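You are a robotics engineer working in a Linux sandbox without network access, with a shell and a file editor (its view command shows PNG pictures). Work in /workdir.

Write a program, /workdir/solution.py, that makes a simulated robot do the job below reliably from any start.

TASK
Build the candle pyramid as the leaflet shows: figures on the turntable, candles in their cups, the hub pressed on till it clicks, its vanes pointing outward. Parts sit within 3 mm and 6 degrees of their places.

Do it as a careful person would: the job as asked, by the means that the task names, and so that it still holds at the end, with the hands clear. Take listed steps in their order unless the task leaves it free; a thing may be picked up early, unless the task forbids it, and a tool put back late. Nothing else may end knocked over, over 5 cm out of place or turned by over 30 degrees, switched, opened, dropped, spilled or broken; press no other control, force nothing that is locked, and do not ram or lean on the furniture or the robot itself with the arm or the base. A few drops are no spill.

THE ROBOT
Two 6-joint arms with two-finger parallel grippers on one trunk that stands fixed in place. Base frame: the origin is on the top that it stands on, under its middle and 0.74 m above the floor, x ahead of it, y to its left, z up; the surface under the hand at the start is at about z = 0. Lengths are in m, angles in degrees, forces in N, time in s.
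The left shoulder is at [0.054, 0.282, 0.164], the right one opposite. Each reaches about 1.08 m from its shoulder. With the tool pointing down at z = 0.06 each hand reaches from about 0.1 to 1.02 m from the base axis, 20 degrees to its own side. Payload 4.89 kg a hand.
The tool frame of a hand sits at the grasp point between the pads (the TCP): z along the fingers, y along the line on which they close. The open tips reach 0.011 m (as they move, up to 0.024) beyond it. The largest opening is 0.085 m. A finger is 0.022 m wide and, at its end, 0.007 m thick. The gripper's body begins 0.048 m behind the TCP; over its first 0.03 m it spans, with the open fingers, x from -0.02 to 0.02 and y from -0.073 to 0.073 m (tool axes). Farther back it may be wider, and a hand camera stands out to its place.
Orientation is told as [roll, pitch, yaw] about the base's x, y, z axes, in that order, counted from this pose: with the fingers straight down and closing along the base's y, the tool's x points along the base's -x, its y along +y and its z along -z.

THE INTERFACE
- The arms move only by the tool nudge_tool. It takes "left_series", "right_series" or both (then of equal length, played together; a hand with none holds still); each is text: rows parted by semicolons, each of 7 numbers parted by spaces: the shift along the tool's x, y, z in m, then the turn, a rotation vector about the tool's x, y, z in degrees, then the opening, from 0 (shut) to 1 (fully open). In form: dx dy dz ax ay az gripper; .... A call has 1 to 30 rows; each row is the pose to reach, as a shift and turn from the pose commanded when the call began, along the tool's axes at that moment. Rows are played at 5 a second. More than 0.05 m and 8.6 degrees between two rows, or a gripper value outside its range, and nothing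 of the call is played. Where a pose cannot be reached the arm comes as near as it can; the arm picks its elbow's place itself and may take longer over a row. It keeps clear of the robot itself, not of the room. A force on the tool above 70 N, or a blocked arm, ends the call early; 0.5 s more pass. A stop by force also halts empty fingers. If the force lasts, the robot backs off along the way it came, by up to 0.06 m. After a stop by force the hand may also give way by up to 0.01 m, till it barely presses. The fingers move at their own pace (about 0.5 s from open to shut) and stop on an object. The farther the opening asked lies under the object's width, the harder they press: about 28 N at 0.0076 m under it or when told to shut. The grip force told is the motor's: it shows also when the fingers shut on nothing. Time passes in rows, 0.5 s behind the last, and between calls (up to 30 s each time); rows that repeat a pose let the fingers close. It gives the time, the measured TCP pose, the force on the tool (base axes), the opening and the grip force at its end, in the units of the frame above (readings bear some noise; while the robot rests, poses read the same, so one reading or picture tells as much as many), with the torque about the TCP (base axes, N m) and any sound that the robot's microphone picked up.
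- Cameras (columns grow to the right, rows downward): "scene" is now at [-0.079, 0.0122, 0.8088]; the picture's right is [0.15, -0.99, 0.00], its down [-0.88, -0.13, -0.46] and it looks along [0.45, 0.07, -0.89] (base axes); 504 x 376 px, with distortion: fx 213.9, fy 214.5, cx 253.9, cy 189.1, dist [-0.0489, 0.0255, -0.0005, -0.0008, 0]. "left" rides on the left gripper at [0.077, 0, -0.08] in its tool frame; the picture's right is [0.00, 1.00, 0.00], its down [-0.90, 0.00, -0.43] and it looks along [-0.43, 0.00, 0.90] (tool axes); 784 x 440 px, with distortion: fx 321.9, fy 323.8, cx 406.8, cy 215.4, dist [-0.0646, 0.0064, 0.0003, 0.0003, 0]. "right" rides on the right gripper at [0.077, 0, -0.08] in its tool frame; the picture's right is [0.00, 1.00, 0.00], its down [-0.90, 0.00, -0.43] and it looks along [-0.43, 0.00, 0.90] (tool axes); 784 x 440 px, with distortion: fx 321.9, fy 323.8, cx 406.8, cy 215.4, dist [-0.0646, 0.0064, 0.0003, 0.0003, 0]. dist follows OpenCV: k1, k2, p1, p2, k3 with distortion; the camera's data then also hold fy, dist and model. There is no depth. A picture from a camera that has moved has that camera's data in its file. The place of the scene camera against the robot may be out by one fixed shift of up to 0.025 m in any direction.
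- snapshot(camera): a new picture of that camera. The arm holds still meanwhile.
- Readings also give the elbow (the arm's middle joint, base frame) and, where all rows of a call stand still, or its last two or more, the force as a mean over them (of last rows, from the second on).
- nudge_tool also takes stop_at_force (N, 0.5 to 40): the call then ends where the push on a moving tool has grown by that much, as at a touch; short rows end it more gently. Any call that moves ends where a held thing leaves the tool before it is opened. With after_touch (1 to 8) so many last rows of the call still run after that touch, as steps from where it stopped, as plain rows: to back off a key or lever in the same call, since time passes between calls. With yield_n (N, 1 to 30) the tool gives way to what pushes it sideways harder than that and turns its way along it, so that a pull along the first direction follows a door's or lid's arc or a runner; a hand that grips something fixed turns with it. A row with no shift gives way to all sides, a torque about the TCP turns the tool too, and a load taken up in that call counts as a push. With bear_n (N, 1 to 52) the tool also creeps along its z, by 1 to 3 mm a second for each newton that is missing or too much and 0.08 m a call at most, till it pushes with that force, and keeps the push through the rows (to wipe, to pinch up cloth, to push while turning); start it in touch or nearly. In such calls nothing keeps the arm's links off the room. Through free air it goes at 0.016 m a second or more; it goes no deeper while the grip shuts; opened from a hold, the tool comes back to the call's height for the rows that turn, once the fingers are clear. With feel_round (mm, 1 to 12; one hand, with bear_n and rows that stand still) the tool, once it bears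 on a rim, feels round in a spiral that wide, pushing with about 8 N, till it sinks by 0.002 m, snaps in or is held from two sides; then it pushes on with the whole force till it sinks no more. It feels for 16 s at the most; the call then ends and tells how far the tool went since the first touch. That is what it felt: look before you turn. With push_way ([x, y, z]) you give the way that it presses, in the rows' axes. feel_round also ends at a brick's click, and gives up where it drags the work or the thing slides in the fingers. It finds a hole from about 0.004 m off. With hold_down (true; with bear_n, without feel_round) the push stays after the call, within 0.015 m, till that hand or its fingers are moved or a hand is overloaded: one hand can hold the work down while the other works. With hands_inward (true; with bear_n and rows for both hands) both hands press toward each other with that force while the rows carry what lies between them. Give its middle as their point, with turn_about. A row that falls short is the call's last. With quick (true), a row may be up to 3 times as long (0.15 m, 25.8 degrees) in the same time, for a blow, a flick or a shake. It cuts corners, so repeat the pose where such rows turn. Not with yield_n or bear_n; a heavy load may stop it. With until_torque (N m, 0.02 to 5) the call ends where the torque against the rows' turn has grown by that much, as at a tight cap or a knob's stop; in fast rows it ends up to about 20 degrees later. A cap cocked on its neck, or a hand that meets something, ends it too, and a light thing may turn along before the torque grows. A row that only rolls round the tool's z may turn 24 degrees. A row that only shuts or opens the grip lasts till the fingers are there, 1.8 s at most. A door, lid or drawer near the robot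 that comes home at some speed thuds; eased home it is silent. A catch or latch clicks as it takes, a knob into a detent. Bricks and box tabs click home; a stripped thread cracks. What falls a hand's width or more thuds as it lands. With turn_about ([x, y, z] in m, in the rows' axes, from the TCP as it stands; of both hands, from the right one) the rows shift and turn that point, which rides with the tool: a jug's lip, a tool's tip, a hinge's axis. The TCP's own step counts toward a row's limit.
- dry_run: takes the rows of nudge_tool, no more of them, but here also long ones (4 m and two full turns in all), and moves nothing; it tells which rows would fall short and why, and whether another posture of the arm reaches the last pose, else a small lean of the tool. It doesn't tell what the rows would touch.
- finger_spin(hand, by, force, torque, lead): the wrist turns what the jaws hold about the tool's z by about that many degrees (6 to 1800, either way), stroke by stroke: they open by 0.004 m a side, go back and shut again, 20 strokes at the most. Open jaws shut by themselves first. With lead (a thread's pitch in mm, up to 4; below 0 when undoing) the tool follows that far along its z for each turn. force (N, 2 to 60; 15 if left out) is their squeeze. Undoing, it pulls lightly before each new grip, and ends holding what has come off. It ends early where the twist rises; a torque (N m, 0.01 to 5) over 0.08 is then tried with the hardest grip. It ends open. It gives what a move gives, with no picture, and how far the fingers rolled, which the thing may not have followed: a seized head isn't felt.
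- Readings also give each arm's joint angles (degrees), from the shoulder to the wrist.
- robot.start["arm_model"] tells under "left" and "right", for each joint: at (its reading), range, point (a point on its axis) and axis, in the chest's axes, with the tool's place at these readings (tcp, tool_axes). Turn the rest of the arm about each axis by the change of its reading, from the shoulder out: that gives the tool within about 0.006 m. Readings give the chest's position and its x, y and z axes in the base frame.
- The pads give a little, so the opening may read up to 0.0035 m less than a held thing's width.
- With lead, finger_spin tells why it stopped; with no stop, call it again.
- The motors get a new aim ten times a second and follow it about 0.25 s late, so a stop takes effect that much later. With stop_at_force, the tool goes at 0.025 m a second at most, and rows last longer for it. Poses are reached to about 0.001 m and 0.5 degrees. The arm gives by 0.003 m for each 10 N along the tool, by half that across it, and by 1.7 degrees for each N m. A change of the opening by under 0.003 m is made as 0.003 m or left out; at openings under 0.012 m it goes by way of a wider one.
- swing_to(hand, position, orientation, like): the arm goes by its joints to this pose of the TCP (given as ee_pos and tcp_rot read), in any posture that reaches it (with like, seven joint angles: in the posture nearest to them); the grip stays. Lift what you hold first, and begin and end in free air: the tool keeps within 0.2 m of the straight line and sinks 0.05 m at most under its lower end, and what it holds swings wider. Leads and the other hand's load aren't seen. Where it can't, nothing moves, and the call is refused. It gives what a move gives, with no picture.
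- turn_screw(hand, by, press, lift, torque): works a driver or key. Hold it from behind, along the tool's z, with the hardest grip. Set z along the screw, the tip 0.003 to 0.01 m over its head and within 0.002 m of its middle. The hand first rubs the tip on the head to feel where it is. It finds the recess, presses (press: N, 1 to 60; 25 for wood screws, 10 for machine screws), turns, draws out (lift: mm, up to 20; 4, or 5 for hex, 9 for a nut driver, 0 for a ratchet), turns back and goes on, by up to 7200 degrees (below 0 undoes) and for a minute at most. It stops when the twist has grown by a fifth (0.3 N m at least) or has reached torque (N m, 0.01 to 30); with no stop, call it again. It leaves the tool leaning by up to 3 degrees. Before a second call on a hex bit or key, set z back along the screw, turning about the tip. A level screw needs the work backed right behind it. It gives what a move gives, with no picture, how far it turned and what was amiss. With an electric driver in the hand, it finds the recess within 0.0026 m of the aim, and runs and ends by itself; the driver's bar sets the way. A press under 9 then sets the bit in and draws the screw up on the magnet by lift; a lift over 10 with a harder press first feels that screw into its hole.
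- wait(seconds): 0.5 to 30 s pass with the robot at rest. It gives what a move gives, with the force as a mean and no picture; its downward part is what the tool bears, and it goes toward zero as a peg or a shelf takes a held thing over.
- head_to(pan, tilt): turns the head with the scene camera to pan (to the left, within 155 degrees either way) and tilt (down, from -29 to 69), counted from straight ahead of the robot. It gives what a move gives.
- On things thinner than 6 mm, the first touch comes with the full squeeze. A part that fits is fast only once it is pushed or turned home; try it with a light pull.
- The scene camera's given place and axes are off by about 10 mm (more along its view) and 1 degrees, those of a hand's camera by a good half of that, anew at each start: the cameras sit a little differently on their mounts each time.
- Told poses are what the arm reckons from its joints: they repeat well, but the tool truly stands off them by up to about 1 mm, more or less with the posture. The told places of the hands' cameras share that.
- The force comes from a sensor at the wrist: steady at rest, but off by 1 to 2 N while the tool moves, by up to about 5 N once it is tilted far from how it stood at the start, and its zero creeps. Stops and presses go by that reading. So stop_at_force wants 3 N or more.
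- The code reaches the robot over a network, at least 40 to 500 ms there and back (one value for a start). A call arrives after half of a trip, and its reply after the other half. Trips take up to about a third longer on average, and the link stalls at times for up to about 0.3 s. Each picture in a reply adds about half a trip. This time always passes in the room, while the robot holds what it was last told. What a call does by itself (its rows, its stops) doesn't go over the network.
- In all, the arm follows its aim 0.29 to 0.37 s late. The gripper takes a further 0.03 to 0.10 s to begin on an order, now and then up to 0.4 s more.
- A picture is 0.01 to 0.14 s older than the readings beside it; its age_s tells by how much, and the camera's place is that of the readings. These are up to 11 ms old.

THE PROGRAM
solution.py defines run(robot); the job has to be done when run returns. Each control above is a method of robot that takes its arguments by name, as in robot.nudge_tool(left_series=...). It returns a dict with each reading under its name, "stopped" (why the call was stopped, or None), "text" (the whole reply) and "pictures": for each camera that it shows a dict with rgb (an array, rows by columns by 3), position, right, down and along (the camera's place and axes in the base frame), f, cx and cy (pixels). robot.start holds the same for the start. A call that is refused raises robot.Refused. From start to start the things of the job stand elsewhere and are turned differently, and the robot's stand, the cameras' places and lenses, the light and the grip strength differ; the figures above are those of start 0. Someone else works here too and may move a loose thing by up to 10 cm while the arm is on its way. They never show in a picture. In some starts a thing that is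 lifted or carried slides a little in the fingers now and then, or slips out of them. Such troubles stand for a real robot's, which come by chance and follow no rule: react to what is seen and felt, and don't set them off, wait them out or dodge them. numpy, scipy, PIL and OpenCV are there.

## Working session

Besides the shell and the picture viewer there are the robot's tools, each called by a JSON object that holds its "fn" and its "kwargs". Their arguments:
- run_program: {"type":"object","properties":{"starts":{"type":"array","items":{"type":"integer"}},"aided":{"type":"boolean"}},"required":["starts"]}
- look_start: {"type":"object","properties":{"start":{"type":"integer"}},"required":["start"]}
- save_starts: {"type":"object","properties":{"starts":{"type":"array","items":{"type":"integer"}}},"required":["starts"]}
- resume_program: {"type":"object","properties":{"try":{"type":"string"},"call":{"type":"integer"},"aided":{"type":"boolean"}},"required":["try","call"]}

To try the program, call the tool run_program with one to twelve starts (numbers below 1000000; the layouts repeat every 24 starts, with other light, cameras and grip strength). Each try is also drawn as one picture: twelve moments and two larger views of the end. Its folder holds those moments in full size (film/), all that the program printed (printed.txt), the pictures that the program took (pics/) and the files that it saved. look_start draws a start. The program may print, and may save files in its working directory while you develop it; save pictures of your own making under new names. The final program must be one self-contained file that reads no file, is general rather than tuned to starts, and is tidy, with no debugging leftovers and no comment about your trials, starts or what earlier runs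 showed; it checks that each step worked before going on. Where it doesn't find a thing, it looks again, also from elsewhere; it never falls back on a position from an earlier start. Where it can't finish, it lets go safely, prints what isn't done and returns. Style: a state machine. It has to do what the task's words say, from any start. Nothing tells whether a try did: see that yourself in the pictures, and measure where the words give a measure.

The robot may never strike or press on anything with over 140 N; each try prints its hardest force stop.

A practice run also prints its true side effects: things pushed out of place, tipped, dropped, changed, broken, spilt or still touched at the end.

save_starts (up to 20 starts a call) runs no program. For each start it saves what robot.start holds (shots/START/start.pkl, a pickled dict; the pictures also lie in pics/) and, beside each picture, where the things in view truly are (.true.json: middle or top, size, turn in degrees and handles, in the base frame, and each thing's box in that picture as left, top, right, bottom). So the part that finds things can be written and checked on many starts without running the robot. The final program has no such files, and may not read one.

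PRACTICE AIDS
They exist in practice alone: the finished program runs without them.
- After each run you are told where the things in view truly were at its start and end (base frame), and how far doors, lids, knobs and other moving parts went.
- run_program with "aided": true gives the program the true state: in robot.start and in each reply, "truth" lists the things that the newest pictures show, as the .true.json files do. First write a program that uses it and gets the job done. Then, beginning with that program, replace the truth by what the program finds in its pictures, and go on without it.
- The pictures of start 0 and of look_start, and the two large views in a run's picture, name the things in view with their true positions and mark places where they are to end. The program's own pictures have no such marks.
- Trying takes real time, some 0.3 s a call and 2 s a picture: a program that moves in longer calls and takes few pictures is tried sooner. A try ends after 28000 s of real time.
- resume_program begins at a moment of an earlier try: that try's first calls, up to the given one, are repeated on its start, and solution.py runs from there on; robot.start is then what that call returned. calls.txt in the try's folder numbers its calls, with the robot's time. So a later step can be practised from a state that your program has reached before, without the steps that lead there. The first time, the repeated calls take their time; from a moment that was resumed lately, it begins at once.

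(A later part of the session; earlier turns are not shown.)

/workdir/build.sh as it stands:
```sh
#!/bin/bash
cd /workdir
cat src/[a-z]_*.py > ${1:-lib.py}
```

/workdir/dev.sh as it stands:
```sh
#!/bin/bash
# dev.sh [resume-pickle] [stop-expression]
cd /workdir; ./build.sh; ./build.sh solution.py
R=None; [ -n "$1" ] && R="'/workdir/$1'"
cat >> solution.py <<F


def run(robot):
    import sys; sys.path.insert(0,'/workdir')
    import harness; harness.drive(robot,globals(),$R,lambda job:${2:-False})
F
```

```bash
cd /workdir; cat src/h_steps.py; cat scen.py; cat harness.py
```

```text
# ---------------------------------------------------------------- the steps of the leaflet

# A way to grip a part: the point between the pads, the width there and how far the finger tips pass it
# (millimetres), the best lean of the tool against the part, and the tool's turn about the part's x (degrees).
Grip = collections.namedtuple("Grip", "at width depth lean roll", defaults=[0])
GRIPS = {
    TURNTABLE: [Grip((0, 0, 172), 6, 10, -15), Grip((0, 0, 95), 14, 10, -45)],
    SNOWMAN: [Grip((0, 0, 11), 25, 5, -30), Grip((0, 0, 31), 18, 8, -30)],
    FIR: [Grip((0, 0, 14.5), 28.6, 6, -30), Grip((0, 0, 28), 22.6, 6, -30)],
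    POST: [Grip((0, 0, 149), 16, 18, -15), Grip((0, 0, 85), 15.6, 4, -45)],
    CROSSBAR: [Grip((0, 0, 9), 25.4, 6, 0), Grip((30, 0, 9), 18, 6, 0), Grip((0, 0, 6), 12, 6, 0, 90)],
    CANDLE: [Grip((0, 0, 50), 13.6, 14, -30), Grip((0, 0, 33), 13.6, 4, -45)],
    HUB: [Grip((0, 0, 16), 52, 8, -15)],
    VANE: [Grip((18, 0, 18), 8, 4, 0), Grip((8, 0, 19), 8, 4, 0), Grip((18, 0, 18), 12, 4, 0, 90)],
}
# The roll and pitch in which a part is let go so that it falls the right way up, or nearer to that.
RIGHTING = {VANE: [(-34, 25), (-15, 60), (-15, 80)], HUB: [(0, 0), (0, 55), (0, 90)], CROSSBAR: [(0, 0), (45, 0)],
            SNOWMAN: [(0, 0), (0, 98)], FIR: [(0, 102)], TURNTABLE: [(0, 106.5)], POST: [(0, 90)], CANDLE: [(0, 90)]}
LEANS = spread(180, 7.5)[1:]
MOST_TILT, MOST_SLOPE, MOST_RIGHTING = 70, 15, 36
PAD_GAP, DROP, SWEEP = 0.0025, 0.012, 0.045


def grip_spins(kind):
    return np.array(spins({VANE: 1, CROSSBAR: 2}.get(kind, 24)))


def is_steep(tools):
    return angle_between(tools[:, :3, 2], -UP) < MOST_TILT


@functools.cache
def holds(kind):
    """(awkwardness, grip, tool pose in the part's frame) wherever the pads alone touch the part."""
    result = []
    for (rank, grip), lean, back in itertools.product(enumerate(GRIPS[kind]), LEANS, range(1 + (kind is VANE))):
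        tool = shift(*np.array(grip.at) * MM) @ turn("x", grip.roll) @ tool_pose((0, 0, 0), 180 * back, lean)
        tool = tool @ shift(z=(grip.depth - finger_tip(grip.width)) * MM)
        skin = apply(inverse(tool), kind.skin)
        if all(solid.distance(skin).min() > (TIGHT if body is PALM else 0.0)
               for body in hand_kinds(round(grip.width) + 4) for solid in body.solids):
            result.append((1.5 * rank + abs(lean - grip.lean) / 25 + 0.6 * back, grip, tool))
    return result


class Grasp:
    """A way to take a part, and how awkward it is.

    pick and tool are the tool's poses in the part's frame before and after the pads shut. end is the
    pose that it brings the part to, and stopover where it lays the part down, if not on its seat.
    """

    def __init__(self, arm, tool, grip, cost, roughly=False):
        self.arm, self.tool, self.width, self.cost = arm, tool, grip.width * MM, cost
        self.centre = (finger_tip(grip.width) - grip.depth) * MM * UP
        self.most_righting = MOST_RIGHTING / (3 if grip.roll else 1) + 19 * roughly
        self.pick = self.way = self.opening = self.end = self.stopover = None
        self.uses = 0

    def suit_ground(self, room, part):
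        """Keeps the pads off what the part lies on: they take it less deep, and roll a vane up as they shut."""
        pose = part.pose @ self.tool
        slope = 90 - angle_between(pose[:3, 1], UP)
        most_slope = np.interp(point(pose, self.centre)[2], (0.007, 0.014), (0, MOST_SLOPE))
        righting = (slope - np.clip(slope, -most_slope, most_slope)) * (part.kind is VANE)
        roll = np.radians(righting) * unit(np.cross(UP, pose[:3, 1]))
        pose = motion(np.r_[0, 0, 0, roll], point(pose, self.centre)) @ pose
        pads = np.concatenate([hand_kinds(round((self.width + spare) / MM))[0].corners for spare in (0, PICK_SPARES[1])])
        upward = unit(pose[2, :3] * [1, 0, 1])
        rise = max(0.0, PAD_GAP - room.heights(apply(pose, pads)).min()) / (upward @ pose[2, :3])
        self.tool, self.pick = (each @ shift(*upward * rise) for each in (self.tool, inverse(part.pose) @ pose))
        self.cost += rise / 0.005 + (abs(slope) + max(0.0, angle_between(pose[:3, 2], -UP) - 45)) / 15
        return abs(righting) < self.most_righting and np.max((self.centre - pads) @ upward) - rise > MM

    def plan_way_in(self, room, part):
        """Chooses the side from which the hand comes, and how wide open it is. Tells whether there is any."""
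        pose, skin, least = part.pose @ self.pick, apply(part.pose, part.kind.skin), np.inf
        for (narrow, spare), (aslant, way) in itertools.product(enumerate(PICK_SPARES), enumerate((-pose[:3, 2], UP))):
            cost = 0.8 * narrow + 0.3 * aslant
            if cost < least:
                cost += room.strain(shifted(pose, way, 0.0, 0.03, STANDOFF) + raised(pose, LIFT), self.width + spare)
            pads = Thing(hand_kinds(round((self.width + spare) / MM) - 4)[0], pose)
            if cost < least and not hidden(skin - STANDOFF * way, skin, [pads]).any():
                least, self.way, self.opening = cost, way, self.width + spare
        self.cost += least + abs(room.linkage.joints(pose[None])[0][0, 5]) / 20
        return least < np.inf


class Step:
    """A kind of part, the kind that takes it, its seat there and how deep it goes in (millimetres).

    push is the force that it needs, and sag the angle by which it hangs in its seat.
    """

    def __init__(self, kind, host, place, depth, angle=0, push=0, sag=0):
        self.kind, self.host, self.depth, self.push = kind, host, depth * MM, push
        self.local = turn("z", angle) @ shift(*np.array(place) * MM)
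        self.rest = self.local @ turn("y", sag)
        self.part = None

    def seat(self, cell):
        return cell.all(self.host)[0].pose @ self.local

    def seats(self, cell):
        return self.seat(cell) @ np.array(spins(self.kind.turns or 24))

    def seat_for(self, cell, part):
        return nearest_alike(self.kind, self.seat(cell), part.pose)

    def is_seated(self, cell, part):
        miss = difference(self.seat_for(cell, part), part.pose)
        return length(miss[:3]) < 0.0025 and np.degrees(length(miss[3:5 if self.kind in SPINNING else 6])) < 5.5

    def complete(self, cell, part):
        part.attach(cell.all(self.host)[0])
        self.part, part.rest = part, self.rest

    def working_poses(self, tool):
        return backed_off(tool, 0.0, 0.03, STANDOFF) + raised(tool, self.depth + HOVER)

    def placing_cost(self, room, tool, width):
        """Leaning toward the watching arm, or turning the own camera to its line, costs extra."""
        sideways = 0.4 * abs(tool[1, 0]) + max(0.0, -tool[1, 2] * room.linkage.mirror[1])
        return room.strain(self.working_poses(tool), width + RELEASE_SPARE) + sideways

    def grasps(self, rooms, part, seats, whim=0, roughly=False):
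        """Ways to take a part so that it can be put on one of the seats, the easiest first, give or take a whim."""
        @functools.cache
        def placing(arm, width, *tool):
            return self.placing_cost(rooms[arm], np.reshape(tool, (4, 4)), width)

        options = [(cost + whim * DICE.random() + (part.pose[1, 3] * arm.linkage.mirror[1] > 0), arm, grip, tool)
                   for arm in rooms for cost, grip, tool in holds(part.kind)]
        found = []
        for cost, arm, grip, tool in sorted(options, key=lambda option: option[0]):
            while found and found[0].cost < cost:
                yield found.pop(0)
            tools = grip_spins(part.kind) @ tool
            for grasp in (Grasp(arm, each, grip, cost, roughly) for each in tools[is_steep(part.pose @ tools)]):
                ends = seats[is_steep(seats @ grasp.tool)]
                if len(ends) and grasp.suit_ground(rooms[arm], part):
                    costs = [placing(arm, grasp.width, *np.round(end @ grasp.tool, 6).flat) for end in ends]
                    grasp.end = ends[np.argmin(costs)]
                    grasp.cost += min(costs) + whim * DICE.random()
                    if grasp.cost < np.inf and grasp.plan_way_in(rooms[arm], part):
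                        bisect.insort(found, grasp, key=lambda each: each.cost)
        yield from found

    def ease(self, rooms, part, seats):
        return -next((grasp.cost for grasp in self.grasps(rooms, part, seats)), np.inf)

    def ways_to_take(self, cell, part, whim):
        """Grasps that lead straight to the seat, and then such as lay the part down where it is easier to take."""
        rooms, kind, seats = cell.rooms(part), part.kind, self.seats(cell)
        yield from itertools.islice(self.grasps(rooms, part, seats, whim), 10)
        if not any(self.grasps(rooms, part, np.array(raised(part.pose, 0.02, 0.15, 0.3)), roughly=True)):
            return
        x, y, z = part.pose[2, :3]
        as_it_lies = np.degrees([np.arctan2(y, z), np.arctan2(-x, np.hypot(y, z))])
        for angles in [*RIGHTING[kind], as_it_lies]:
            rest = kind.resting(*angles, 0)
            centred = shift(*-point(rest, kind.middle)[:2]) @ rest
            stopovers = [shift(*spot) @ spin @ centred for spot in cell.free_spots(part) for spin in spins(8)]
            for stopover in sorted(stopovers, key=lambda pose: -self.ease(rooms, Thing(kind, pose), seats)):
                ends = shift(z=DROP) @ stopover @ grip_spins(kind)
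                for grasp in itertools.islice(self.grasps(rooms, part, ends, whim, roughly=True), 2):
                    grasp.stopover = shift(z=-DROP) @ grasp.end
                    yield grasp


def sweeps(cell, part):
    """Ways to push a wedged part into the open with the shut fingers: the arm, its pose beside the part, the way."""
    rooms, skin, pads = cell.rooms(part), apply(part.pose, part.kind.skin), hand_kinds(0)[0]
    taken = cKDTree(np.concatenate(skin_beads(thing for thing in cell.things if thing is not part))[:, :3])
    ways = [way for way in unit(circle(1, 0)) if rooms[cell.arms[0]].wall_gaps(part.middle + 2 * SWEEP * way) > 0]
    ways.sort(key=lambda way: -np.prod([taken.query(skin + way * far)[0].min() for far in np.linspace(0, SWEEP, 7)]))
    places = sorted(thinned(skin[np.argsort(-skin[:, 2])], 0.015), key=lambda place: length(place - part.middle))
    for way, pitch, place, yaw in itertools.product(ways[:8], (0, -25, 25, -50), places, spread(180, 30)[1:]):
        tool = tool_pose((0, 0, 0), yaw, pitch) @ shift(z=-finger_tip(0) * MM)
        for depth in (0.012, 0.004):
            lowest = max(PAD_GAP, place[2] - depth) - apply(tool, pads.corners)[:, 2].min()
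            far = shift(*(place - 0.2 * way)[:2], lowest) @ tool
            origins, ray = apply(inverse(far), skin - 0.002 * UP), -way[None] @ far[:3, :3]
            gap = min(solid.crossing(origins, ray).min() for solid in pads.solids)
            if 0.16 < gap < 0.2:
                poses = shifted(far, way, *gap + np.linspace(-0.005, SWEEP, 4))
                for arm, room in rooms.items():
                    if room.strain(poses + raised(poses[0], STANDOFF), 0.0) < np.inf:
                        yield arm, poses[0], poses[-1]


def leaflet_steps():
    return ([Step(TURNTABLE, BASE, (0, 0, 16), 18)]
            + [Step(kind, TURNTABLE, (33, 0, 27.5), 10.5, angle) for kind, angle in ((SNOWMAN, -90), (FIR, 90))]
            + [Step(POST, BASE, (*socket, 16), 16) for socket in SOCKETS]
            + [Step(CROSSBAR, BASE, (0, 0, 170), 46)]
            + [Step(CANDLE, BASE, (*cup, 16), 13) for cup in CUPS]
            + [Step(HUB, TURNTABLE, (0, 0, 188.5), 11.5, push=30)]
            + [Step(VANE, HUB, (17.5, 0, 12.6), 12, angle, sag=4) for angle in (0, 180, 60, 240, 120, 300)])


import numpy as np,os
S={}
def step(job,G,P,log):
    c=job.cell
    if job.state.name=='CHOOSE' and not S:
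        cfg=eval(open('/workdir/scen.txt').read()); b=c.base.pose[:2,3]
        kind=G[min(cfg['kinds'].items(),key=lambda e:np.hypot(*(b-e[0])))[1]]
        S.update(rng=np.random.default_rng(int(b[0]*1e6)),cfg=cfg,drag=False); log('SCEN',kind.name,os.getcwd())
        job.steps=[G['Step'](kind,G['BASE'],(0,0,200 if kind.name in('vane','hub') else 60),10)]
        world=G['Thing'](G['BASE'],np.eye(4))
        for t in c.all(kind)[1:]: t.attach(world)
    if not S: return
    rng=S['rng']
    if job.state.name=='APPROACH' and S['drag']:
        S['drag']=False; job.state=G['State'].SWEEP; c.park_both(); log('FORCED DRAG')
    if job.state.name=='CARRY':
        log('RECOVERED after',job.setbacks[job.step]); print('recovered',job.step.kind.name,job.setbacks[job.step])
        if P.n>S['cfg']['calls']-100: return True
        arm=job.arm; job.setbacks.clear(); c.park(c.other(arm))
        def goals():
            for _ in range(300):
                at=c.base.pose[:2,3]+rng.uniform(.1,.2)*G['unit'](rng.normal(size=2))
                if at[0]>.15: yield job.tool_for(G['shift'](*at,rng.uniform(.1,.22))@G['turn']('z',rng.uniform(0,360))@G['turn']('y',rng.uniform(-10,10)))
        c.travel(arm,goals()); log('FORCED DROP',job.part.pose[:3,3].round(3))
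        arm.open_to(arm.width+.012); job.state=G['State'].RECOVER; S['drag']=rng.random()<S['cfg']['drag']
    return P.n>S['cfg']['calls']
"""dev wrapper: logs, pickles shots and the job's state"""
import pickle,io,time,glob,os,sys,traceback,json
import numpy as np
np.set_printoptions(suppress=True)
def pp(T):
    return f"[{T[0,3]*1e3:.1f} {T[1,3]*1e3:.1f} {T[2,3]*1e3:.1f}] yaw {np.degrees(np.arctan2(T[1,0],T[0,0])):.1f} tilt {np.degrees(np.arccos(np.clip(T[2,2],-1,1))):.1f}"
def kinds(G): return {v.name:v for v in G.values() if isinstance(v,G['Kind'])}
def dumps(obj,G):
    K=kinds(G); HK={id(k):(w,i) for w in range(86) for i,k in enumerate(G['hand_kinds'](w))}
    class P(pickle.Pickler):
        def persistent_id(s,o):
            if isinstance(o,G['Kind']): return ('hand',)+HK[id(o)] if id(o) in HK else ('kind',o.name)
            if isinstance(o,Proxy): return ('robot',)
            if isinstance(o,G['State']): return ('state',o.name)
            if isinstance(o,type) and G.get(o.__name__) is o and o.__module__==G['Kind'].__module__: return ('class',o.__name__)
    b=io.BytesIO(); P(b).dump(obj); return b.getvalue()
def load(f,G,robot=None):
    K=kinds(G)
    class U(pickle.Unpickler):
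        def persistent_load(s,p):
            return {'hand':lambda:G['hand_kinds'](p[1])[p[2]],'kind':lambda:K[p[1]],'robot':lambda:robot,'state':lambda:G['State'][p[1]],'class':lambda:G[p[1]]}[p[0]]()
    return U(open(f,'rb')).load()
class Proxy:
    def __init__(s,r,log): s.r=r; s.start=r.start; s.Refused=r.Refused; s.n=0; s.log=log; s.truth=None
    def __getattr__(s,name):
        def call(**kw):
            t=time.time(); r=getattr(s.r,name)(**kw); s.n+=1; s.last=r
            if name=='nudge_tool':
                side='left' if 'left_series' in kw else 'right'
                extra={k:v for k,v in r.items() if not k.startswith(('left_','right_','chest','head','left j','right j','stopped in')) and k not in('t','text','stopped','pictures','truth')}
                s.log(f"    #{s.n} {side[0]} {kw[side+'_series'].count(';')+1}r",{k:v for k,v in kw.items() if 'series' not in k} or '',f"t{r['t']}",r[side+'_ee_pos'],'F',r[side+'_contact_force'],'w',r[side+'_grip_width'],(r['stopped'] or '')[:110],extra or '',f'({time.time()-t:.1f}s)')
            if name=='dry_run' and 'short' in r['text']: s.log(f'    #{s.n} dry',r['text'][:200])
            return r
        return call
def upgrade(job,G):
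    for s,n in zip(job.steps,G['leaflet_steps']()):
        s.__dict__.update({k:v for k,v in n.__dict__.items() if k!='part'})
        if s.part: s.part.rest=s.rest
    if job.grasp and not hasattr(job.grasp,'uses'): job.grasp.uses=0
    if job.grasp and not hasattr(job.grasp,'pick'): job.grasp.pick=job.grasp.tool; job.grasp.stopover=None
    if not hasattr(job,'rim'): job.rim=job.step and job.step.depth
def drive(robot,G,resume=None,stop=None):
    f=open('log.txt','w'); t0=time.time()
    def log(*a): print(*a,file=f,flush=True)
    P=Proxy(robot,log); G['print']=lambda *a:(log('PRINT',*a),print(*a)); G['_log']=log
    if resume: job=load(resume,G,P); P.n=int(os.path.basename(resume).split('_')[1])
    else: job=G['Job'](P)
    upgrade(job,G)
    os.makedirs('d',exist_ok=True)
    look=G['Cell'].look
    def look2(cell,arm):
        aim=arm.aim; s=look(cell,arm); s.n=P.n
        open(f'shot_{P.n:04d}.pkl','wb').write(dumps(dict(picture=P.last['pictures'][arm.side],mount=arm.mount,table=arm.table,hands=s.hands,job=job,side=arm.side,truth=P.last.get('truth')),G))
        log(f'    #{P.n} look {arm.side[0]}',pp(arm.pose),'off aim',np.round((arm.pose-aim)[:3,3]*1e3,1)); return s
    G['Cell'].look=look2
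    agree=G['agreement']
    def agree2(thing,shots,others,**k):
        a=agree(thing,shots,others,**k); who=[sys._getframe(i).f_code.co_name for i in (1,2,3)]
        if not {'search','calibrate','best_agreeing','find_spin'}&set(who) and not (k and a>0.6): log(f'      agree {thing.kind.name} {a:.2f}',pp(thing.pose))
        return a
    G['agreement']=agree2
    measure=G['Job'].measure
    def measure2(job,*a,**k):
        old=job.part.local; measure(job,*a,**k); seat=job.step.seat_for(job.cell,job.part); d=G['difference'](seat,job.part.pose); h=G['difference'](old,job.part.local)
        log('      off seat',np.round(d[:3]*1e3,2),np.round(np.degrees(d[3:]),1),'change',np.round(h[:3]*1e3,1),np.round(np.degrees(h[3:]),1)); return seat
    G['Job'].measure=measure2
    if os.path.exists('/workdir/drop.txt'):
        chance=eval(open('/workdir/drop.txt').read()); rng=np.random.default_rng(int(abs(sum(robot.start['pictures']['left']['rgb'][:9,:9].ravel().tolist()))) if robot.start.get('pictures',{}).get('left') else chance.get('seed',0))
        play=G['Arm'].play; dropped=set()
        def play2(arm,poses,**o):
            if job.state.name=='CARRY' and job.cell.load(arm) and job.step not in dropped and rng.random()<chance.get(job.part.kind.name,0):
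                dropped.add(job.step); poses=list(poses); play(arm,poses[:1+int(rng.random()*chance.get('far',0.8)*len(poses))])
                log('FORCED DROP',job.part.kind.name,pp(job.part.pose))
                for arm.opening in (min(0.085,arm.width+0.012),0.0): play(arm,[arm.aim]*3)
                arm.reply['stopped']='forced drop'; return False
            return play(arm,poses,**o)
        G['Arm'].play=play2
    examine=G['Cell'].examine
    def examine2(cell,thing):
        r=examine(cell,thing); log('EXAMINED',thing.kind.name,pp(thing.pose),'->',[(pp(t.pose),np.round(G['Rotation'].from_matrix(t.pose[:3,:3]).as_euler('xyz',degrees=True))) for t in r]); return r
    G['Cell'].examine=examine2
    grip=G['Job'].grip; eul=lambda T:np.round(G['Rotation'].from_matrix(T[:3,:3]).as_euler('xyz',degrees=True))
    def grip2(job):
        g=job.grasp; log('GRASP',g.arm.side,f'cost {g.cost:.1f} w {g.width}','pick',pp(job.part.pose@g.pick),'stopover',g.stopover is not None and (g.stopover[:2,3].round(2),eul(g.stopover))); return grip(job)
    G['Job'].grip=grip2
    for arm in job.cell.arms: arm.reply={k:v for k,v in arm.reply.items() if k not in('pictures','arm_model')}
    try:
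        while job.state.name!='DONE':
            open(f'job_{P.n:04d}_{job.state.name}.pkl','wb').write(dumps(job,G))
            log(f'{job.state.name} #{P.n} {job.step.kind.name if job.step else ""} real {time.time()-t0:.0f} cpu {time.process_time():.0f}')
            if stop and stop(job): break
            if os.path.exists('/workdir/scen.txt'):
                import scen
                if scen.step(job,G,P,log): break
            job.advance()
    except Exception:
        log(traceback.format_exc()); print(traceback.format_exc()[-900:])
    print('done',sum(bool(s.part) for s in job.steps),'calls',P.n,f'real {time.time()-t0:.0f} cpu {time.process_time():.0f}')
```

```bash
cd /workdir; cat src/g_cell.py; cat src/e_arm.py
```

```text
# ---------------------------------------------------------------- the work cell

SURE_TABLE = np.array([[-0.06, -0.55], [0.7, 0.53]])
PARTS = (TURNTABLE, HUB, CANDLE, POST, VANE, CROSSBAR, FIR, SNOWMAN)
SPINNING = (TURNTABLE, HUB)
HOLDERS = {LONG_RACK: (CANDLE, POST), VANE_RACK: (VANE,), BLOCK: (TURNTABLE,)}
CAMERA_PLAY = doubt(1, 1, 0.15, 0.15)
PEG_PLAY = doubt(0.1, 0.3, 0.05, 0.01)
PLAY = {BASE: doubt(1, 0.05, 0.01, 0.5), TURNTABLE: doubt(0.1, 0.3, 0.05, 5), CROSSBAR: doubt(0.3, 0.3, 0.1, 0.3),
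        HUB: doubt(0.3, 0.5, 0.5, 2), VANE: doubt(0.3, 0.3, 1, 1)}
BASE_VIEWS = ((0.42, 100, 0), (0.38, 170, 5), (0.4, 80, -15), (0.38, -20, 20))


def is_in_holder(thing):
    return thing.pose[2, 3] > 0.004 and angle_between(thing.pose[:3, 2], UP) < 25


class Cell:
    """Both arms and what is known of the table; moves the arms about and takes pictures."""

    def __init__(self, robot):
        self.arms = [Arm(robot, "right"), Arm(robot, "left")]
        self.things = []
        self.area, self.floor = SURE_TABLE, TALLEST_THING

    def other(self, arm):
        return self.arms[arm is self.arms[0]]

    def all(self, kind):
        return [thing for thing in self.things if thing.kind is kind]

    @property
    def base(self):
        return self.things[0]

    def loose(self, kind):
        return [thing for thing in self.all(kind) if not thing.host]

    def is_over_base(self, thing):
        return length((thing.pose - self.base.pose)[:2, 3]) < 0.09

    def riders(self, host):
        return [thing for thing in self.things if thing.rides_on(host) and thing is not host]

    def load(self, arm):
        return [thing for thing in self.things if thing.host is arm]

    def bodies(self, arm):
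        return [(thing.kind, thing.local, 1) for thing in arm.hand(np.eye(4)) + self.load(arm)]

    def forget(self, lost):
        self.things = [thing for thing in self.things if not thing.rides_on(lost)]

    def room(self, arm, without=None, other_poses=()):
        other = self.other(arm)
        things = [thing for thing in self.things if thing.host is not arm and thing is not without]
        things += [Thing(MAST, shift())] + [Thing(PROP, leaflet.pose) for leaflet in self.all(LEAFLET)]
        beads = [some + [0, 0, 0, SELF_MARGIN] for some in arm_beads(other, [other.pose, *other_poses])]
        slabs = [thing for thing in things if thing.kind in (BASE, *HOLDERS)]
        return Room(arm, np.concatenate(skin_beads(things) + beads), self.floor, slabs, self.area)

    def rooms(self, without=None):
        return {arm: self.room(arm, without) for arm in self.arms}

    def free_spots(self, without):
        """For each arm, the place on its side of the table that is farthest from everything."""
        taken = cKDTree(np.concatenate(skin_beads(thing for thing in self.things if thing is not without))[:, :2])
        grid = np.mgrid[0.24:0.59:0.02, -0.43:0.0:0.02].reshape(2, -1).T
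        return [spots[taken.query(spots)[0].argmax()] for spots in (grid * arm.linkage.mirror[:2] for arm in self.arms)]

    def travel(self, arm, goals, least=ENOUGH, onward=lambda goal: []):
        """Takes an arm to the first of the goals that it can get to and go on from. Tells whether there was one."""
        room, bodies = self.room(arm), self.bodies(arm)
        free = (goal for goal in goals if room.clearance([goal], bodies, least) >= least)
        for goal in itertools.islice(free, 10):
            for route in itertools.islice(room.routes(arm.aim, goal, bodies, 0.025 if self.load(arm) else 0.04), 3):
                if arm.can_play(route + onward(goal)):
                    if not arm.play(route):
                        raise Setback(f"the {arm.side} arm was held up: {arm.reply['stopped']}")
                    return True
        return False

    def withdraw(self, arm):
        """Draws a hand gently out of a tight place: straight up with a load, else along its fingers."""
        if not self.load(arm) and not arm.opening:
            arm.open_to(arm.width + RELEASE_SPARE)
        if self.room(arm).clearance([arm.aim], self.bodies(arm), ENOUGH) < ENOUGH:
            arm.slide(*(raised if self.load(arm) else backed_off)(arm.aim, STANDOFF))

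    def rise(self, arm):
        """Takes an arm straight up, as far as it goes toward its resting height."""
        self.travel(arm, [shift(z=height - arm.pose[2, 3]) @ arm.pose for height in (0.6, 0.52, 0.44)], TIGHT)

    def park(self, arm):
        goals = [tool_pose(np.array([x, y, z]) * arm.linkage.mirror)
                 for z in (0.58, 0.45) for x, y in ((0.45, -0.35), (0.48, -0.24), (0.55, -0.15), (0.58, -0.48))]
        if min(length(goal[:3, 3] - arm.pose[:3, 3]) for goal in goals[:2]) > 0.02 and not self.travel(arm, goals):
            self.rise(arm)

    def park_both(self):
        """Takes both arms out of the way; one of them may first have to let the other pass."""
        for arm in self.arms * 2:
            self.park(arm)

    def look(self, arm):
        picture = arm.picture()
        if arm.table is None:
            arm.table = table_tint(picture["rgb"])
        return Shot(picture, arm.mount, arm.table, [thing for each in self.arms for thing in each.hand(each.pose)])

    def view(self, arm, target, distance, yaw, pitch):
        """A list of one picture of a place from about this distance and side, or of none."""
        changes = sorted(itertools.product((1.0, 1.2, 1.45), spread(160, 20), spread(45, 15)),
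                         key=lambda change: np.abs(change) @ [5, 1 / 40, 1 / 15])
        yaw *= arm.linkage.mirror[1]
        goals = (viewing_pose(target, distance * farther, yaw + aside, pitch + lean) for farther, aside, lean in changes)
        return [self.look(arm)] if self.travel(arm, goals) else []

    def survey(self):
        """Looks the table over with each camera, calibrates them on the base and notes what stands where."""
        views, self.things = [], []
        for arm in self.arms:
            arm.mount = np.eye(4)
            arm.play(straight(arm.aim, shift(z=max(0.0, self.floor + 0.08 - arm.aim[2, 3])) @ arm.aim, 0.04))
        for arm in self.arms:
            self.rise(self.other(arm))
            if self.all(TURNTABLE) or views:
                self.park(self.other(arm))
            shots = []
            for x, y, yaw, pitch in ((0.36, -0.1, 0, 22), (0.36, -0.36, 0, 22), (0.22, 0.15, 75, 0)):
                shots += self.view(arm, np.array([x, y, 0.0]) * arm.linkage.mirror, 0.5, yaw, pitch)
            for base in self.all(BASE) or guesses(BASE, shift(), shots, self.area, 1):
                for side in BASE_VIEWS:
                    shots += self.view(arm, base.middle, *side)
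            views.append(shots)
            base = calibrate(views, self.area)
            if base is None:
                raise Setback("the base is not seen well enough")
            self.things = [base] + search(TURNTABLE, sum(views, []), self.area, [base])
        shots = sum(views, [])
        self.area = table_area(shots)
        for _ in range(2):
            self.take_stock((LEAFLET, *PARTS), shots, self.area)
            refine_mounts(views, self.things)
        for arm, some in zip(self.arms, views):
            arm.mount = inverse(some[0].told) @ some[0].pose
        self.seek((LEAFLET, *PARTS), self.base.middle, shots)
        self.note_holders()
        self.take_stock([BLOCK], shots, self.area)
        self.floor = 0.0

    def note_holders(self):
        """A length of rack lies under each part that stands off the table, in line with the next such part."""
        for holder, kinds in HOLDERS.items():
            places = [thing.pose[:2, 3] for thing in self.things if thing.kind in kinds and is_in_holder(thing)]
            for place in places:
                x, y = sorted(places - place, key=length)[:2][-1]
                self.things.append(Thing(holder, shift(*place) @ turn("z", np.degrees(np.arctan2(y, x)))))

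    def missing(self, kinds):
        return [kind for kind in kinds if len(self.all(kind)) < kind.count]

    def around(self, place, reach):
        return np.clip(place[:2].clip(*self.area) + [[-reach], [reach]], *self.area)

    def take_stock(self, kinds, shots, area, fallen=False):
        for kind in self.missing(kinds):
            for thing in search(kind, shots, area, self.things, kind.count - len(self.all(kind)), fallen):
                self.things += self.examine(thing) if fallen else [thing]

    def examine(self, thing):
        """Looks at a find from nearby and from all round. Gives a list of it as it truly lies, or an empty one."""
        arm = self.arm_to_look_at(thing.middle)
        shots = [shot for yaw in (0, 115, -115) for shot in self.view(arm, thing.middle, 0.25, yaw, -5)]
        area = self.around(thing.middle, 0.02 + thing.kind.radius)
        return search(thing.kind, shots, area, self.things, fallen=True) if len(shots) > 1 else [thing]

    def study_face(self, snowman):
        """Looks at the snowman from above, and then from all round, until it is plain which way he looks."""
        arm, shots = self.arm_to_look_at(snowman.middle), []
        for yaw, pitch in ((0, 20), (115, 5), (-115, 5), (0, -25), (180, -25), (90, -25), (-90, -25)):
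            shots += self.view(arm, snowman.middle, 0.17, yaw, pitch)
            if len(shots) > 1:
                settle(snowman, shots, self.things, doubt(1, 0.3, 1, 2))
                if is_gone(snowman, shots[-1:], self.things):
                    break
                if find_face(snowman, shots, self.things):
                    return True
        return False

    def seek(self, kinds, near, shots=()):
        """Looks for missing things from ever more places, beginning near one."""
        shots = list(shots)
        spots = [np.r_[self.area[0] + np.ptp(self.area, axis=0) * share, 0.0]
                 for share in itertools.product((0.27, 0.73), (0.13, 0.38, 0.62, 0.87))]
        spots = [near] * 3 + sorted(spots, key=lambda spot: length(spot - near)) * 2
        for count, spot in enumerate(spots):
            if not self.missing(kinds):
                break
            shots += self.view(self.arm_to_look_at(spot), spot, 0.36, *((0, 20), (110, 0), (-110, 5))[count % 3])
            if self.floor:
                self.take_stock(kinds, shots, self.area)
            if len(shots) > 1 and (count > 1 or not self.floor):
                self.take_stock(PARTS, best_views(shots, spot, 4), self.around(spot, 0.24), fallen=True)

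    def arm_to_look_at(self, place):
        arm = self.arms[int(place[1] > 0)]
        self.make_ready_to_look(arm)
        return arm

    def make_ready_to_look(self, arm):
        self.park(self.other(arm))
        if arm.opening < FULLY_OPEN:
            self.park(arm)
            arm.open_to(FULLY_OPEN)

    def track(self, shots, loose=()):
        """Fits all that is built, and parts that may be farther off, to new pictures. Gives what is not borne out."""
        built = [thing for thing in [self.base] + self.riders(self.base) if thing not in loose]
        fit = Fit([([shot], CAMERA_PLAY) for shot in shots] + [([thing], looseness(thing)) for thing in loose]
                  + [([thing], PLAY.get(thing.kind, PEG_PLAY)) for thing in built])
        for thing in built[1:]:
            thing.local = aligned(thing.local, thing.rest)
        before = [thing.local for thing in built]
        fit.run([*built, *loose], shots, self.things, (6, 4, 2.5, 1.5, 1.5))
        gone = [thing for thing in built if is_gone(thing, shots, self.things)]
        if gone:
            for thing, local in zip(built, before):
                thing.local = local
        return gone

    def review(self):
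        """Looks at what is built from several sides. Follows the base and the turntable, and forgets what is gone."""
        base, shots = self.base, []
        for arm in self.arms:
            if not self.load(arm):
                self.make_ready_to_look(arm)
                for yaw in (60, 135):
                    shots += self.view(arm, base.middle + 0.07 * UP, 0.36, yaw, -15)
        if is_gone(base, shots, self.things):
            for found in search(BASE, shots, self.area, []):
                base.pose = nearest_alike(BASE, found.pose, base.pose)
        for thing in self.riders(base):
            if thing.kind in SPINNING and not self.riders(thing):
                find_spin(thing, shots, self.things)
            elif any(is_gone(rider, shots, self.things) for rider in self.riders(thing)):
                most_alike(thing, level_steps([(0, 0)], range(0, 360, 2)), thing.middle, shots, self.riders(thing))
        strays = [thing for kind in PARTS for thing in self.loose(kind) if self.is_over_base(thing)]
        gone = self.track(shots, strays) + [thing for thing in strays if is_gone(thing, shots, self.things)]
        if base in gone:
            raise Setback("the base is not seen")
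        for thing in gone:
            self.forget(thing)

    def watch(self, worker, part, seat, poses):
        """Brings the other hand's camera to where it sees a part and its seat from the side, with no like part behind."""
        watcher = self.other(worker)
        skins = [np.concatenate(skin_beads(things))[:, :3]
                 for things in ([part], [thing for thing in self.things if thing is not part])]
        marks = [thinned(skin[length(skin - place) < 0.045], 0.008)
                 for skin, place in zip(skins, (part.pose[:3, 3], seat[:3, 3]))]
        screens = [thing for thing in self.things if thing.kind in (POST, LEAFLET, VANE, CANDLE) and thing is not part]
        screens += worker.hand(worker.pose)
        doubles = [thing for thing in self.all(part.kind) if thing is not part]
        target = seat[:3, 3] + 0.02 * UP

        def merit(option):
            distance, yaw, pitch = option
            eye = (viewing_pose(target, *option) @ CAMERA_IN_TOOL)[:3, 3]
            seen = np.prod([1.02 - hidden(eye, points, screens).mean() for points in marks])
            seen *= 1.02 - hidden(eye, 2 * (marks[0] - HOVER * UP) - eye, doubles).mean()
            across = abs(np.sin(np.radians(yaw - heading(worker.pose))))
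            return np.sqrt(seen) * (0.3 + across) * np.sin(np.radians(25 - pitch)) / distance

        room = self.room(watcher, other_poses=poses)
        options = list(itertools.product((0.22, 0.26, 0.31, 0.37), range(0, 360, 15), (-40, -28, -15, 0)))
        free = room.arm_gaps(np.array([viewing_pose(target, *option) for option in options])) > ENOUGH
        ranked = (viewing_pose(target, *option) for option in sorted(itertools.compress(options, free), key=merit)[::-1])
        if watcher.opening < FULLY_OPEN:
            watcher.open_to(FULLY_OPEN)
        return self.travel(watcher, (goal for goal in ranked if room.strain([goal], FULLY_OPEN) < 0.5))


# ---------------------------------------------------------------- arms

FULLY_OPEN = 0.085
PICK_SPARES, RELEASE_SPARE = (0.022, 0.01), 0.008
STANDOFF, LIFT, HOVER = 0.07, 0.03, 0.025
MOST_ROWS = 30


class Setback(Exception):
    """A step did not go as planned."""


def rows_needed(poses, pace):
    """The running count of rows along a stack of poses, at so many metres a row."""
    shifts = length(np.diff(poses[:, :3, 3], axis=0))
    turns = Rotation.from_matrix(poses[1:, :3, :3] @ poses[:-1, :3, :3].swapaxes(1, 2)).magnitude()
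    return np.r_[0.0, np.cumsum(np.maximum(shifts / pace, np.degrees(turns) / min(7.5, pace / MM)))]


def straight(start, end, pace):
    count = int(rows_needed(np.array([start, end]), pace)[-1]) + 1
    return line(start, end, np.arange(1, count + 1) / count)


class Arm:
    """One arm with its gripper and its camera. aim is the commanded pose of the tool, pose the true one."""

    def __init__(self, robot, side):
        self.robot, self.side, self.reply = robot, side, robot.start
        self.linkage = Linkage(robot.start["arm_model"][side], np.array(robot.start["chest position"]))
        self.aim = self.pose = camera_pose(robot.start["pictures"][side]) @ inverse(CAMERA_IN_TOOL)
        self.opening = FULLY_OPEN
        self.mount, self.table = np.eye(4), None
        self.heard = ""

    def reading(self, name):
        return self.reply[f"{self.side}_{name}"]

    @property
    def width(self):
        return float(np.clip(self.reading("grip_width"), 0.0, FULLY_OPEN))

    def hand(self, pose):
        return [Thing(kind, pose) for kind in hand_kinds(round(self.width / MM))]

    def picture(self):
        """A new picture. Its camera's place also tells the tool's pose more finely than a reading does."""
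        picture = self.robot.snapshot(camera=self.side)["pictures"][self.side]
        self.found_at(camera_pose(picture) @ inverse(CAMERA_IN_TOOL))
        return picture

    def found_at(self, pose):
        """Takes note of a measured pose. The tool lands within a millimetre of its aim, now here and now there."""
        self.aim, self.pose = shift(*np.clip((self.aim - pose)[:3, 3], -0.25 * MM, 0.25 * MM)) @ pose, pose

    def series(self, poses):
        steps = inverse(self.aim) @ np.array(poses)
        turns = Rotation.from_matrix(steps[:, :3, :3]).as_rotvec(degrees=True)
        for before, row in itertools.pairwise(turns):
            if length(row - before) > 180:
                row -= 360 * unit(row)
        rows = np.c_[steps[:, :3, 3], turns, np.full(len(steps), self.opening / FULLY_OPEN)]
        return {f"{self.side}_series": "; ".join(" ".join(f"{value:.6f}" for value in row) for row in rows)}

    def can_play(self, poses):
        some = poses[::-(len(poses) // MOST_ROWS + 1)][::-1]
        return "would fall short" not in self.robot.dry_run(**self.series(some))["text"]

    def play(self, poses, **options):
        """Moves through the poses and comes to rest. Tells whether the tool got to the last one."""
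        poses = list(poses) + [poses[-1]] * 2
        for first in range(0, len(poses), MOST_ROWS):
            rows = poses[first:first + MOST_ROWS]
            self.reply = self.robot.nudge_tool(**self.series(rows), **options)
            self.heard += str(self.reply.get("heard", ""))
            self.aim = self.pose = rows[-1]
            place, (roll, pitch, yaw) = self.reading("ee_pos"), self.reading("tcp_rot")
            if self.reply["stopped"] or "out of reach" in self.reply["text"] or length(self.aim[:3, 3] - place) > 0.015:
                self.aim = min(rows, key=lambda row: length(row[:3, 3] - place))
                self.found_at(tool_pose(place, yaw, pitch) @ turn("x", -roll))
                return False
        return True

    def slide(self, *goals, pace=0.005, force=8):
        """Goes gently along straight lines, and stops at a touch. Tells whether it got there."""
        legs = [straight(start, end, pace) for start, end in zip((self.aim,) + goals, goals)]
        return self.play(np.concatenate(legs), stop_at_force=force)

    def open_to(self, opening):
        self.opening = min(opening, FULLY_OPEN)
        self.play([self.aim] * 3)
```

```bash
cd /workdir; cat src/f_room.py; cat src/a_geometry.py; cat t5.py; cat pk.py; cat ev.sh lg.sh
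```

```text
# ---------------------------------------------------------------- keeping clear

BARE, TIGHT, ENOUGH, AMPLE = 0.002, 0.006, 0.02, 0.03
SELF_MARGIN, TALLEST_THING, BENCH_RIM = 0.02, 0.265, 0.08


def skin_beads(things):
    return [np.pad(apply(thing.pose, thing.kind.skin), ((0, 0), (0, 1))) for thing in things]


def capsule_beads(capsules):
    """Beads along single capsules, or along each of a stack of them."""
    return [np.pad(np.linspace(a, b, int(length(b - a).max() / 0.025) + 2).reshape(-1, 3),
                   ((0, 0), (0, 1)), constant_values=radius) for a, b, radius in capsules]


def arm_beads(arm, poses):
    hands = thinned(np.concatenate(skin_beads(thing for pose in poses for thing in arm.hand(pose))), 0.012)
    return [hands] + capsule_beads(arm.linkage.capsules(arm.linkage.joints(np.array(poses))[0]))


class Room:
    """What one arm keeps clear of: beads (x, y, z, radius), a floor with slabs on it, and what borders on the table."""

    def __init__(self, arm, beads, floor, slabs, area):
        """Where the arm stands now always counts as clear, so that it can leave."""
        self.linkage, self.beads, self.floor = arm.linkage, beads, floor
        self.slabs = [(slab.kind.solids[0], inverse(slab.pose)) for slab in slabs]
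        self.corner = np.maximum(area[1], arm_beads(arm, [arm.aim])[0][:, :2].max(0) + ENOUGH)
        self.next_bench = area[0, 1] - BENCH_RIM
        self.coarse = thinned(beads[np.argsort(-beads[:, 2])], 0.02)
        self.allowance = np.maximum(0.0, TIGHT + 2 * MM - self.link_gaps(arm.aim[None]))

    def heights(self, points):
        """How far points are above the floor or a slab."""
        result = points[:, 2] - self.floor
        for solid, into in self.slabs:
            if result.min() < solid.high[2] + AMPLE:
                over = solid.distance(apply(into, points) * [1, 1, 0]) < BARE
                result[over] = np.minimum(result[over], points[over, 2] - solid.high[2])
        return result

    def wall_gaps(self, points):
        """How far points are from the walls ahead and to the left, and from the things on the bench to the right."""
        past_bench = np.maximum(points[..., 1] - self.next_bench, points[..., 2] - TALLEST_THING)
        return np.minimum((self.corner - points[..., :2]).min(-1), past_bench)

    def link_gaps(self, poses):
        """How far each link is from things and walls, and the hand and the wrist from their own arm."""
        links = self.linkage.capsules(self.linkage.joints(poses)[0])
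        hand = apply(poses, thinned(np.concatenate([kind.corners for kind in hand_kinds(85)]), 0.02))
        wrist = np.stack([end for link in links[5:] for end in link[:2]], 1)
        gaps = []
        for a, b, radius in links[1:]:
            gaps.append((capsule_distance(self.coarse[:, :3], a, b, radius + 0.01) - self.coarse[:, 3]).min(1))
            gaps.append(np.minimum(self.wall_gaps(a), self.wall_gaps(b)) - radius)
        for a, b, radius in links[:4]:
            gaps.append(capsule_distance(hand, a, b, radius + SELF_MARGIN).min(1))
            gaps.append(capsule_distance(wrist, a, b, radius + SELF_MARGIN).min(1) - links[5][2])
        gaps.append(wrist[..., 2].min(1) - links[5][2] - self.floor)
        return np.array(gaps)

    def arm_gaps(self, poses):
        """The smallest gap of the links at each pose; below 0 where it is out of reach."""
        result, reachable = np.full(len(poses), -1.0), self.linkage.joints(poses)[1]
        result[reachable] = (self.link_gaps(poses[reachable]) + self.allowance).min(0)
        return result

    def gap(self, kind, pose):
        """How far a body is from everything else."""
        near = self.beads[length(self.beads[:, :3] - point(pose, kind.middle)) - self.beads[:, 3] < kind.radius + AMPLE]
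        corners = apply(pose, kind.corners)
        gaps = [AMPLE, self.heights(corners).min(), self.wall_gaps(corners).min()]
        if len(near):
            local = (near[:, :3] - pose[:3, 3]) @ pose[:3, :3]
            gaps += [(solid.distance(local) - near[:, 3]).min() for solid in kind.solids]
        return min(gaps)

    def clearance(self, poses, bodies, least):
        """The smallest gap of the arm and its bodies (kind, pose in the tool, weight); gives up under least."""
        result = min(AMPLE, self.arm_gaps(np.array(poses)).min())
        for pose, (kind, local, weight) in itertools.product(poses, bodies):
            if result < least:
                break
            result = min(result, weight * self.gap(kind, pose @ local))
        return result

    def strain(self, poses, width):
        """How awkward it is to work at these poses, where the hand may come closer than the arm: 0 to infinite."""
        bodies = [(kind, np.eye(4), weight) for kind, weight in zip(hand_kinds(round(width / MM)), (6, 2, 2))]
        gap = self.clearance(poses, bodies, TIGHT)
        return AMPLE / gap - 1 if gap >= TIGHT else np.inf

    def is_clear(self, poses, bodies, least):
        return all(self.clearance(some, bodies, least) >= least for some in (poses[::-4], poses))

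    def ways_out(self, pose, bodies):
        """Chains of poses that lead into free air: straight up or back, and then ever more at random."""
        least = max(min(ENOUGH, self.clearance([pose], bodies, 0.0)) - 0.004, 0.0005)
        chains = [[pose]]
        for way in (UP, -pose[:3, 2]):
            for near, far in itertools.pairwise(shifted(pose, way, 0.0, 0.05, 0.11, 0.18, 0.26, 0.36)):
                if not self.is_clear(straight(near, far, 0.025), bodies, least):
                    break
                chains.append([pose, far])
        while True:
            yield chains
            chain = chains[DICE.integers(len(chains), size=2).max()]
            onward = shifted(chain[-1], unit(DICE.normal(0.5 * UP)), 0.08)
            if self.is_clear(straight(chain[-1], *onward, 0.01), bodies, min(least, 2 * TIGHT)):
                chains.append(chain + onward)

    def swing(self, start, end, pace):
        """The poses on the way on which all joints turn evenly."""
        first, last = self.linkage.joints(np.array([start, end]))[0]
        shares = np.linspace(0.0, 1.0, 60)
        counts = rows_needed(self.linkage.poses(first + np.outer(shares, last - first)), pace)
        shares = np.interp(np.linspace(0.0, counts[-1], int(counts[-1]) + 2)[1:], counts, shares)
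        return self.linkage.poses(first + np.outer(shares, last - first))

    def routes(self, start, end, bodies, pace):
        """Clear ways from one pose to another: a way out, a swing, and a way in. Narrow ones are gone slowly."""
        def rows(chain, step):
            step = step if self.is_clear(chain, bodies, ENOUGH) else 0.01
            return [row for near, far in itertools.pairwise(chain) for row in (*straight(near, far, step), far)]

        for count, outs, ins in zip(range(200), self.ways_out(start, bodies), self.ways_out(end, bodies)):
            pairs = list(itertools.product(outs, ins))
            pairs.sort(key=lambda pair: sum(length((chain[-1] - chain[0])[:3, 3]) for chain in pair))
            if count:
                pairs = [pairs[DICE.integers(len(pairs), size=3).max()]]
            for least, step in ((ENOUGH, pace / 2 if count else pace), (TIGHT, 0.01))[:1 + (count > 60)]:
                for out, into in pairs:
                    if self.is_clear(self.swing(out[-1], into[-1], min(0.02, step)), bodies, least):
                        yield [*rows(out, step), *self.swing(out[-1], into[-1], step), into[-1],
                               *rows(into[::-1], step)]


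"""Builds the candle pyramid in the order of its leaflet.

The hand cameras are calibrated on the base's sockets. Parts are found by fitting
their outlines to the pictures. One hand carries a part while the other watches it
from the side; the part is lined up in both views, lowered by touch and checked.
Lengths are in metres unless a table says millimetres; poses are 4 x 4 matrices.
"""
import bisect
import collections
import copy
import enum
import functools
import itertools

import cv2
import numpy as np
from scipy.spatial import ConvexHull, cKDTree
from scipy.spatial.transform import Rotation

MM = 0.001
UP = np.array([0.0, 0.0, 1.0])
DICE = np.random.default_rng(0)


# ---------------------------------------------------------------- poses

def shift(x=0.0, y=0.0, z=0.0):
    pose = np.eye(4)
    pose[:3, 3] = x, y, z
    return pose


def turn(axis, degrees):
    pose = np.eye(4)
    i, j = {"x": (1, 2), "y": (2, 0), "z": (0, 1)}[axis]
    c, s = np.cos(np.radians(degrees)), np.sin(np.radians(degrees))
    pose[i, i], pose[i, j], pose[j, i], pose[j, j] = c, -s, s, c
    return pose


def inverse(pose):
    return np.linalg.inv(pose)


def apply(pose, points):
    """Points (n, 3) carried by one pose or by a stack of poses."""
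    return points @ np.swapaxes(pose[..., :3, :3], -1, -2) + pose[..., None, :3, 3]


def point(pose, local):
    return pose[:3, :3] @ local + pose[:3, 3]


def length(vectors):
    return np.sqrt(np.einsum("...i,...i", vectors, vectors))


def unit(vectors):
    return vectors / (length(vectors)[..., None] + 1e-12)


def motion(step, pivot):
    """The motion(s) that turn about a pivot by step[3:] (radians) and shift by step[:3]."""
    step = np.asarray(step, float)
    rotation = Rotation.from_rotvec(step[..., 3:]).as_matrix()
    result = np.zeros(step.shape[:-1] + (4, 4))
    result[..., :3, :3] = rotation
    result[..., :3, 3] = step[..., :3] + pivot - rotation @ pivot
    result[..., 3, 3] = 1.0
    return result


def difference(start, end, local=np.zeros(3)):
    """The step that takes a point of one pose, and its axes, to the other pose."""
    rotation = Rotation.from_matrix(end[:3, :3] @ start[:3, :3].T).as_rotvec()
    return np.r_[point(end, local) - point(start, local), rotation]


def line(start, end, shares):
    """Poses at these shares of the straight way between two poses."""
    return motion(np.outer(shares, difference(start, end)), start[:3, 3]) @ start


def angle_between(a, b):
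    return np.degrees(np.arccos(np.clip(np.sum(unit(a) * unit(b), -1), -1.0, 1.0)))


def heading(pose):
    return np.degrees(np.arctan2(pose[1, 0], pose[0, 0]))


def aligned(pose, goal):
    """The goal's place and z axis, reached from a pose by the least turn."""
    axis = unit(np.cross(pose[:3, 2], goal[:3, 2]))
    swing = axis * np.radians(angle_between(pose[:3, 2], goal[:3, 2]))
    return motion(np.r_[goal[:3, 3] - pose[:3, 3], swing], pose[:3, 3]) @ pose


def spread(reach, step):
    count = int(round(reach / step))
    return np.arange(-count, count + 1) * step


TOOL_DOWN = np.diag([-1.0, 1.0, -1.0, 1.0])
CAMERA_IN_TOOL = shift(0.077, 0.0, -0.08) @ turn("y", -25.5) @ turn("z", 90)


def tool_pose(place, yaw=0.0, pitch=0.0):
    return shift(*place) @ turn("z", yaw) @ turn("y", pitch) @ TOOL_DOWN


def viewing_pose(target, distance, yaw, pitch):
    """The tool pose whose camera has the target in its middle."""
    pose = tool_pose(target, yaw, pitch)
    pose[:3, 3] -= pose[:3, :3] @ point(CAMERA_IN_TOOL, UP * distance)
    return pose


def shifted(pose, way, *distances):
    return [shift(*way * distance) @ pose for distance in distances]


def backed_off(pose, *distances):
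    return shifted(pose, -pose[:3, 2], *distances)


def raised(pose, *heights):
    return shifted(pose, UP, *heights)


def spins(count):
    return [turn("z", 360 * k / count) for k in range(count)]


from dv import *
import pk,top
I=[]; eul=lambda T:np.round(Rotation.from_matrix(T[:3,:3]).as_euler('xyz',degrees=True))
for s,f,j,p in pk.cases():
    if f[-17:-13] not in sys.argv[1:]: continue
    c=j.cell; t0=time.time(); g=next(j.step.ways_to_take(c,p,0),None); t1=time.time(); d=next(sweeps(c,p),None); ex=[]
    print(s,f[-17:-13],p.kind.name,eul(p.pose),'grasp',g and (g.arm.side,round(g.cost,1),g.width,g.stopover is not None and eul(g.stopover)),f'{t1-t0:.0f}s','drag',d and (d[0].side,pp(d[1])),f'{time.time()-t1:.0f}s',flush=True)
    if d: ex=[Thing(hand_kinds(0)[0],d[1]),Thing(hand_kinds(0)[0],d[2])]
    save(top.local(c.things,p,ex,s=1200,label=f'{s} {f[-17:-13]}'),f'v/d{f[-17:-13]}.png')
from dv import *
import why
def picks(c,part,top=4):
    out=[]
    for arm in c.arms:
        room=c.room(arm,without=part); room.without=part
        for cost,grip,tool in holds(part.kind):
            tools=grip_spins(part.kind)@tool
            for each in tools[is_steep(part.pose@tools)]:
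                g=Grasp(arm,each,grip,cost)
                if not g.suit_ground(room,part): continue
                p=part.pose@g.pick
                a=max(why.why(c,arm,room,shifted(p,way,0,.03,STANDOFF)+raised(p,LIFT),g.width+PICK_SPARES[1]) for way in (-p[:3,2],UP))
                out.append((a[0],f"{arm.side[0]} g{GRIPS[part.kind].index(grip)} t{angle_between(p[:3,2],-UP):.0f} {why.f(a)}"))
    out.sort(reverse=True)
    return f"{sum(o[0]>=TIGHT for o in out)}/{len(out)} "+' | '.join(o[1] for o in out[:top])
def cases():
    for s in (94,97,102,96,98,101,103):
        seen=[]
        for f in sorted(glob.glob(f'runs/030_start{s}/job_*_APPROACH.pkl')):
            j=LJ(f); c=j.cell; harness.upgrade(j,vars(lib))
            for a in c.arms: a.aim=a.pose=tool_pose(np.array([0.45,-0.35,0.58])*a.linkage.mirror)
            for p in c.loose(j.step.kind):
                if p.kind is not TURNTABLE and angle_between(p.pose[:3,2],UP)>20 and not any(length(p.middle-x)<.01 for x in seen):
                    seen.append(p.middle); yield s,f,j,p
if __name__=='__main__':
    for s,f,j,p in cases():
        print(s,f[-17:-13],p.kind.name,pp(p.pose),picks(j.cell,p))
#!/bin/bash
# ev.sh run [from] : events
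awk -v a=${2:-0} 'match($0,/#[0-9]+/){n=substr($0,RSTART+1,RLENGTH-1)+0} n>=a&&/^(FORCED|EXAMINED|GRASP.*array|PRINT|DRAG|RECOVERED)/{print n,$0}' runs/$1*/log.txt | grep -v "slipped out" | sed "s/EXAMINED \([a-z]*\).*-> /EX \1 /; s/array//g; s/ yaw [-0-9.]* tilt [0-9.]*', //; s/[]()[']//g; s/\.\([, ]\)/\1/g; s/  */ /g; s/ #.*real/ real/" | cut -c1-110
#!/bin/bash
# lg.sh run from to  : compact log between call numbers
awk -v a=$2 -v b=$3 'match($0,/#[0-9]+/){n=substr($0,RSTART+1,RLENGTH-1)+0} n>=a&&n<=b' runs/$1*/log.txt | grep -v "${4:-look [lr]\|agree base}" | sed "s/{'stop_at_force': \([0-9]*\)}/f\1/; s/stopped in row \([0-9]*\) ([a-z]* hand): the force on the tool changed[^{]*/FSTOP \1 /; s/([0-9.]*s)//; s/^ *//" | cut -c1-200
```

```bash
cd /workdir; cat scen.txt; ./dev.sh; python -c "import solution"
```

```text
{'calls': 520, 'drag': 0.6, 'kinds': {(0.379, -0.029): 'VANE', (0.253, -0.05): 'VANE', (0.226, -0.012): 'VANE', (0.204, -0.082): 'VANE', (0.266, -0.006): 'FIR', (0.379, 0.008): 'CANDLE', (0.275, 0.085): 'SNOWMAN', (0.281, 0.045): 'POST'}}
```

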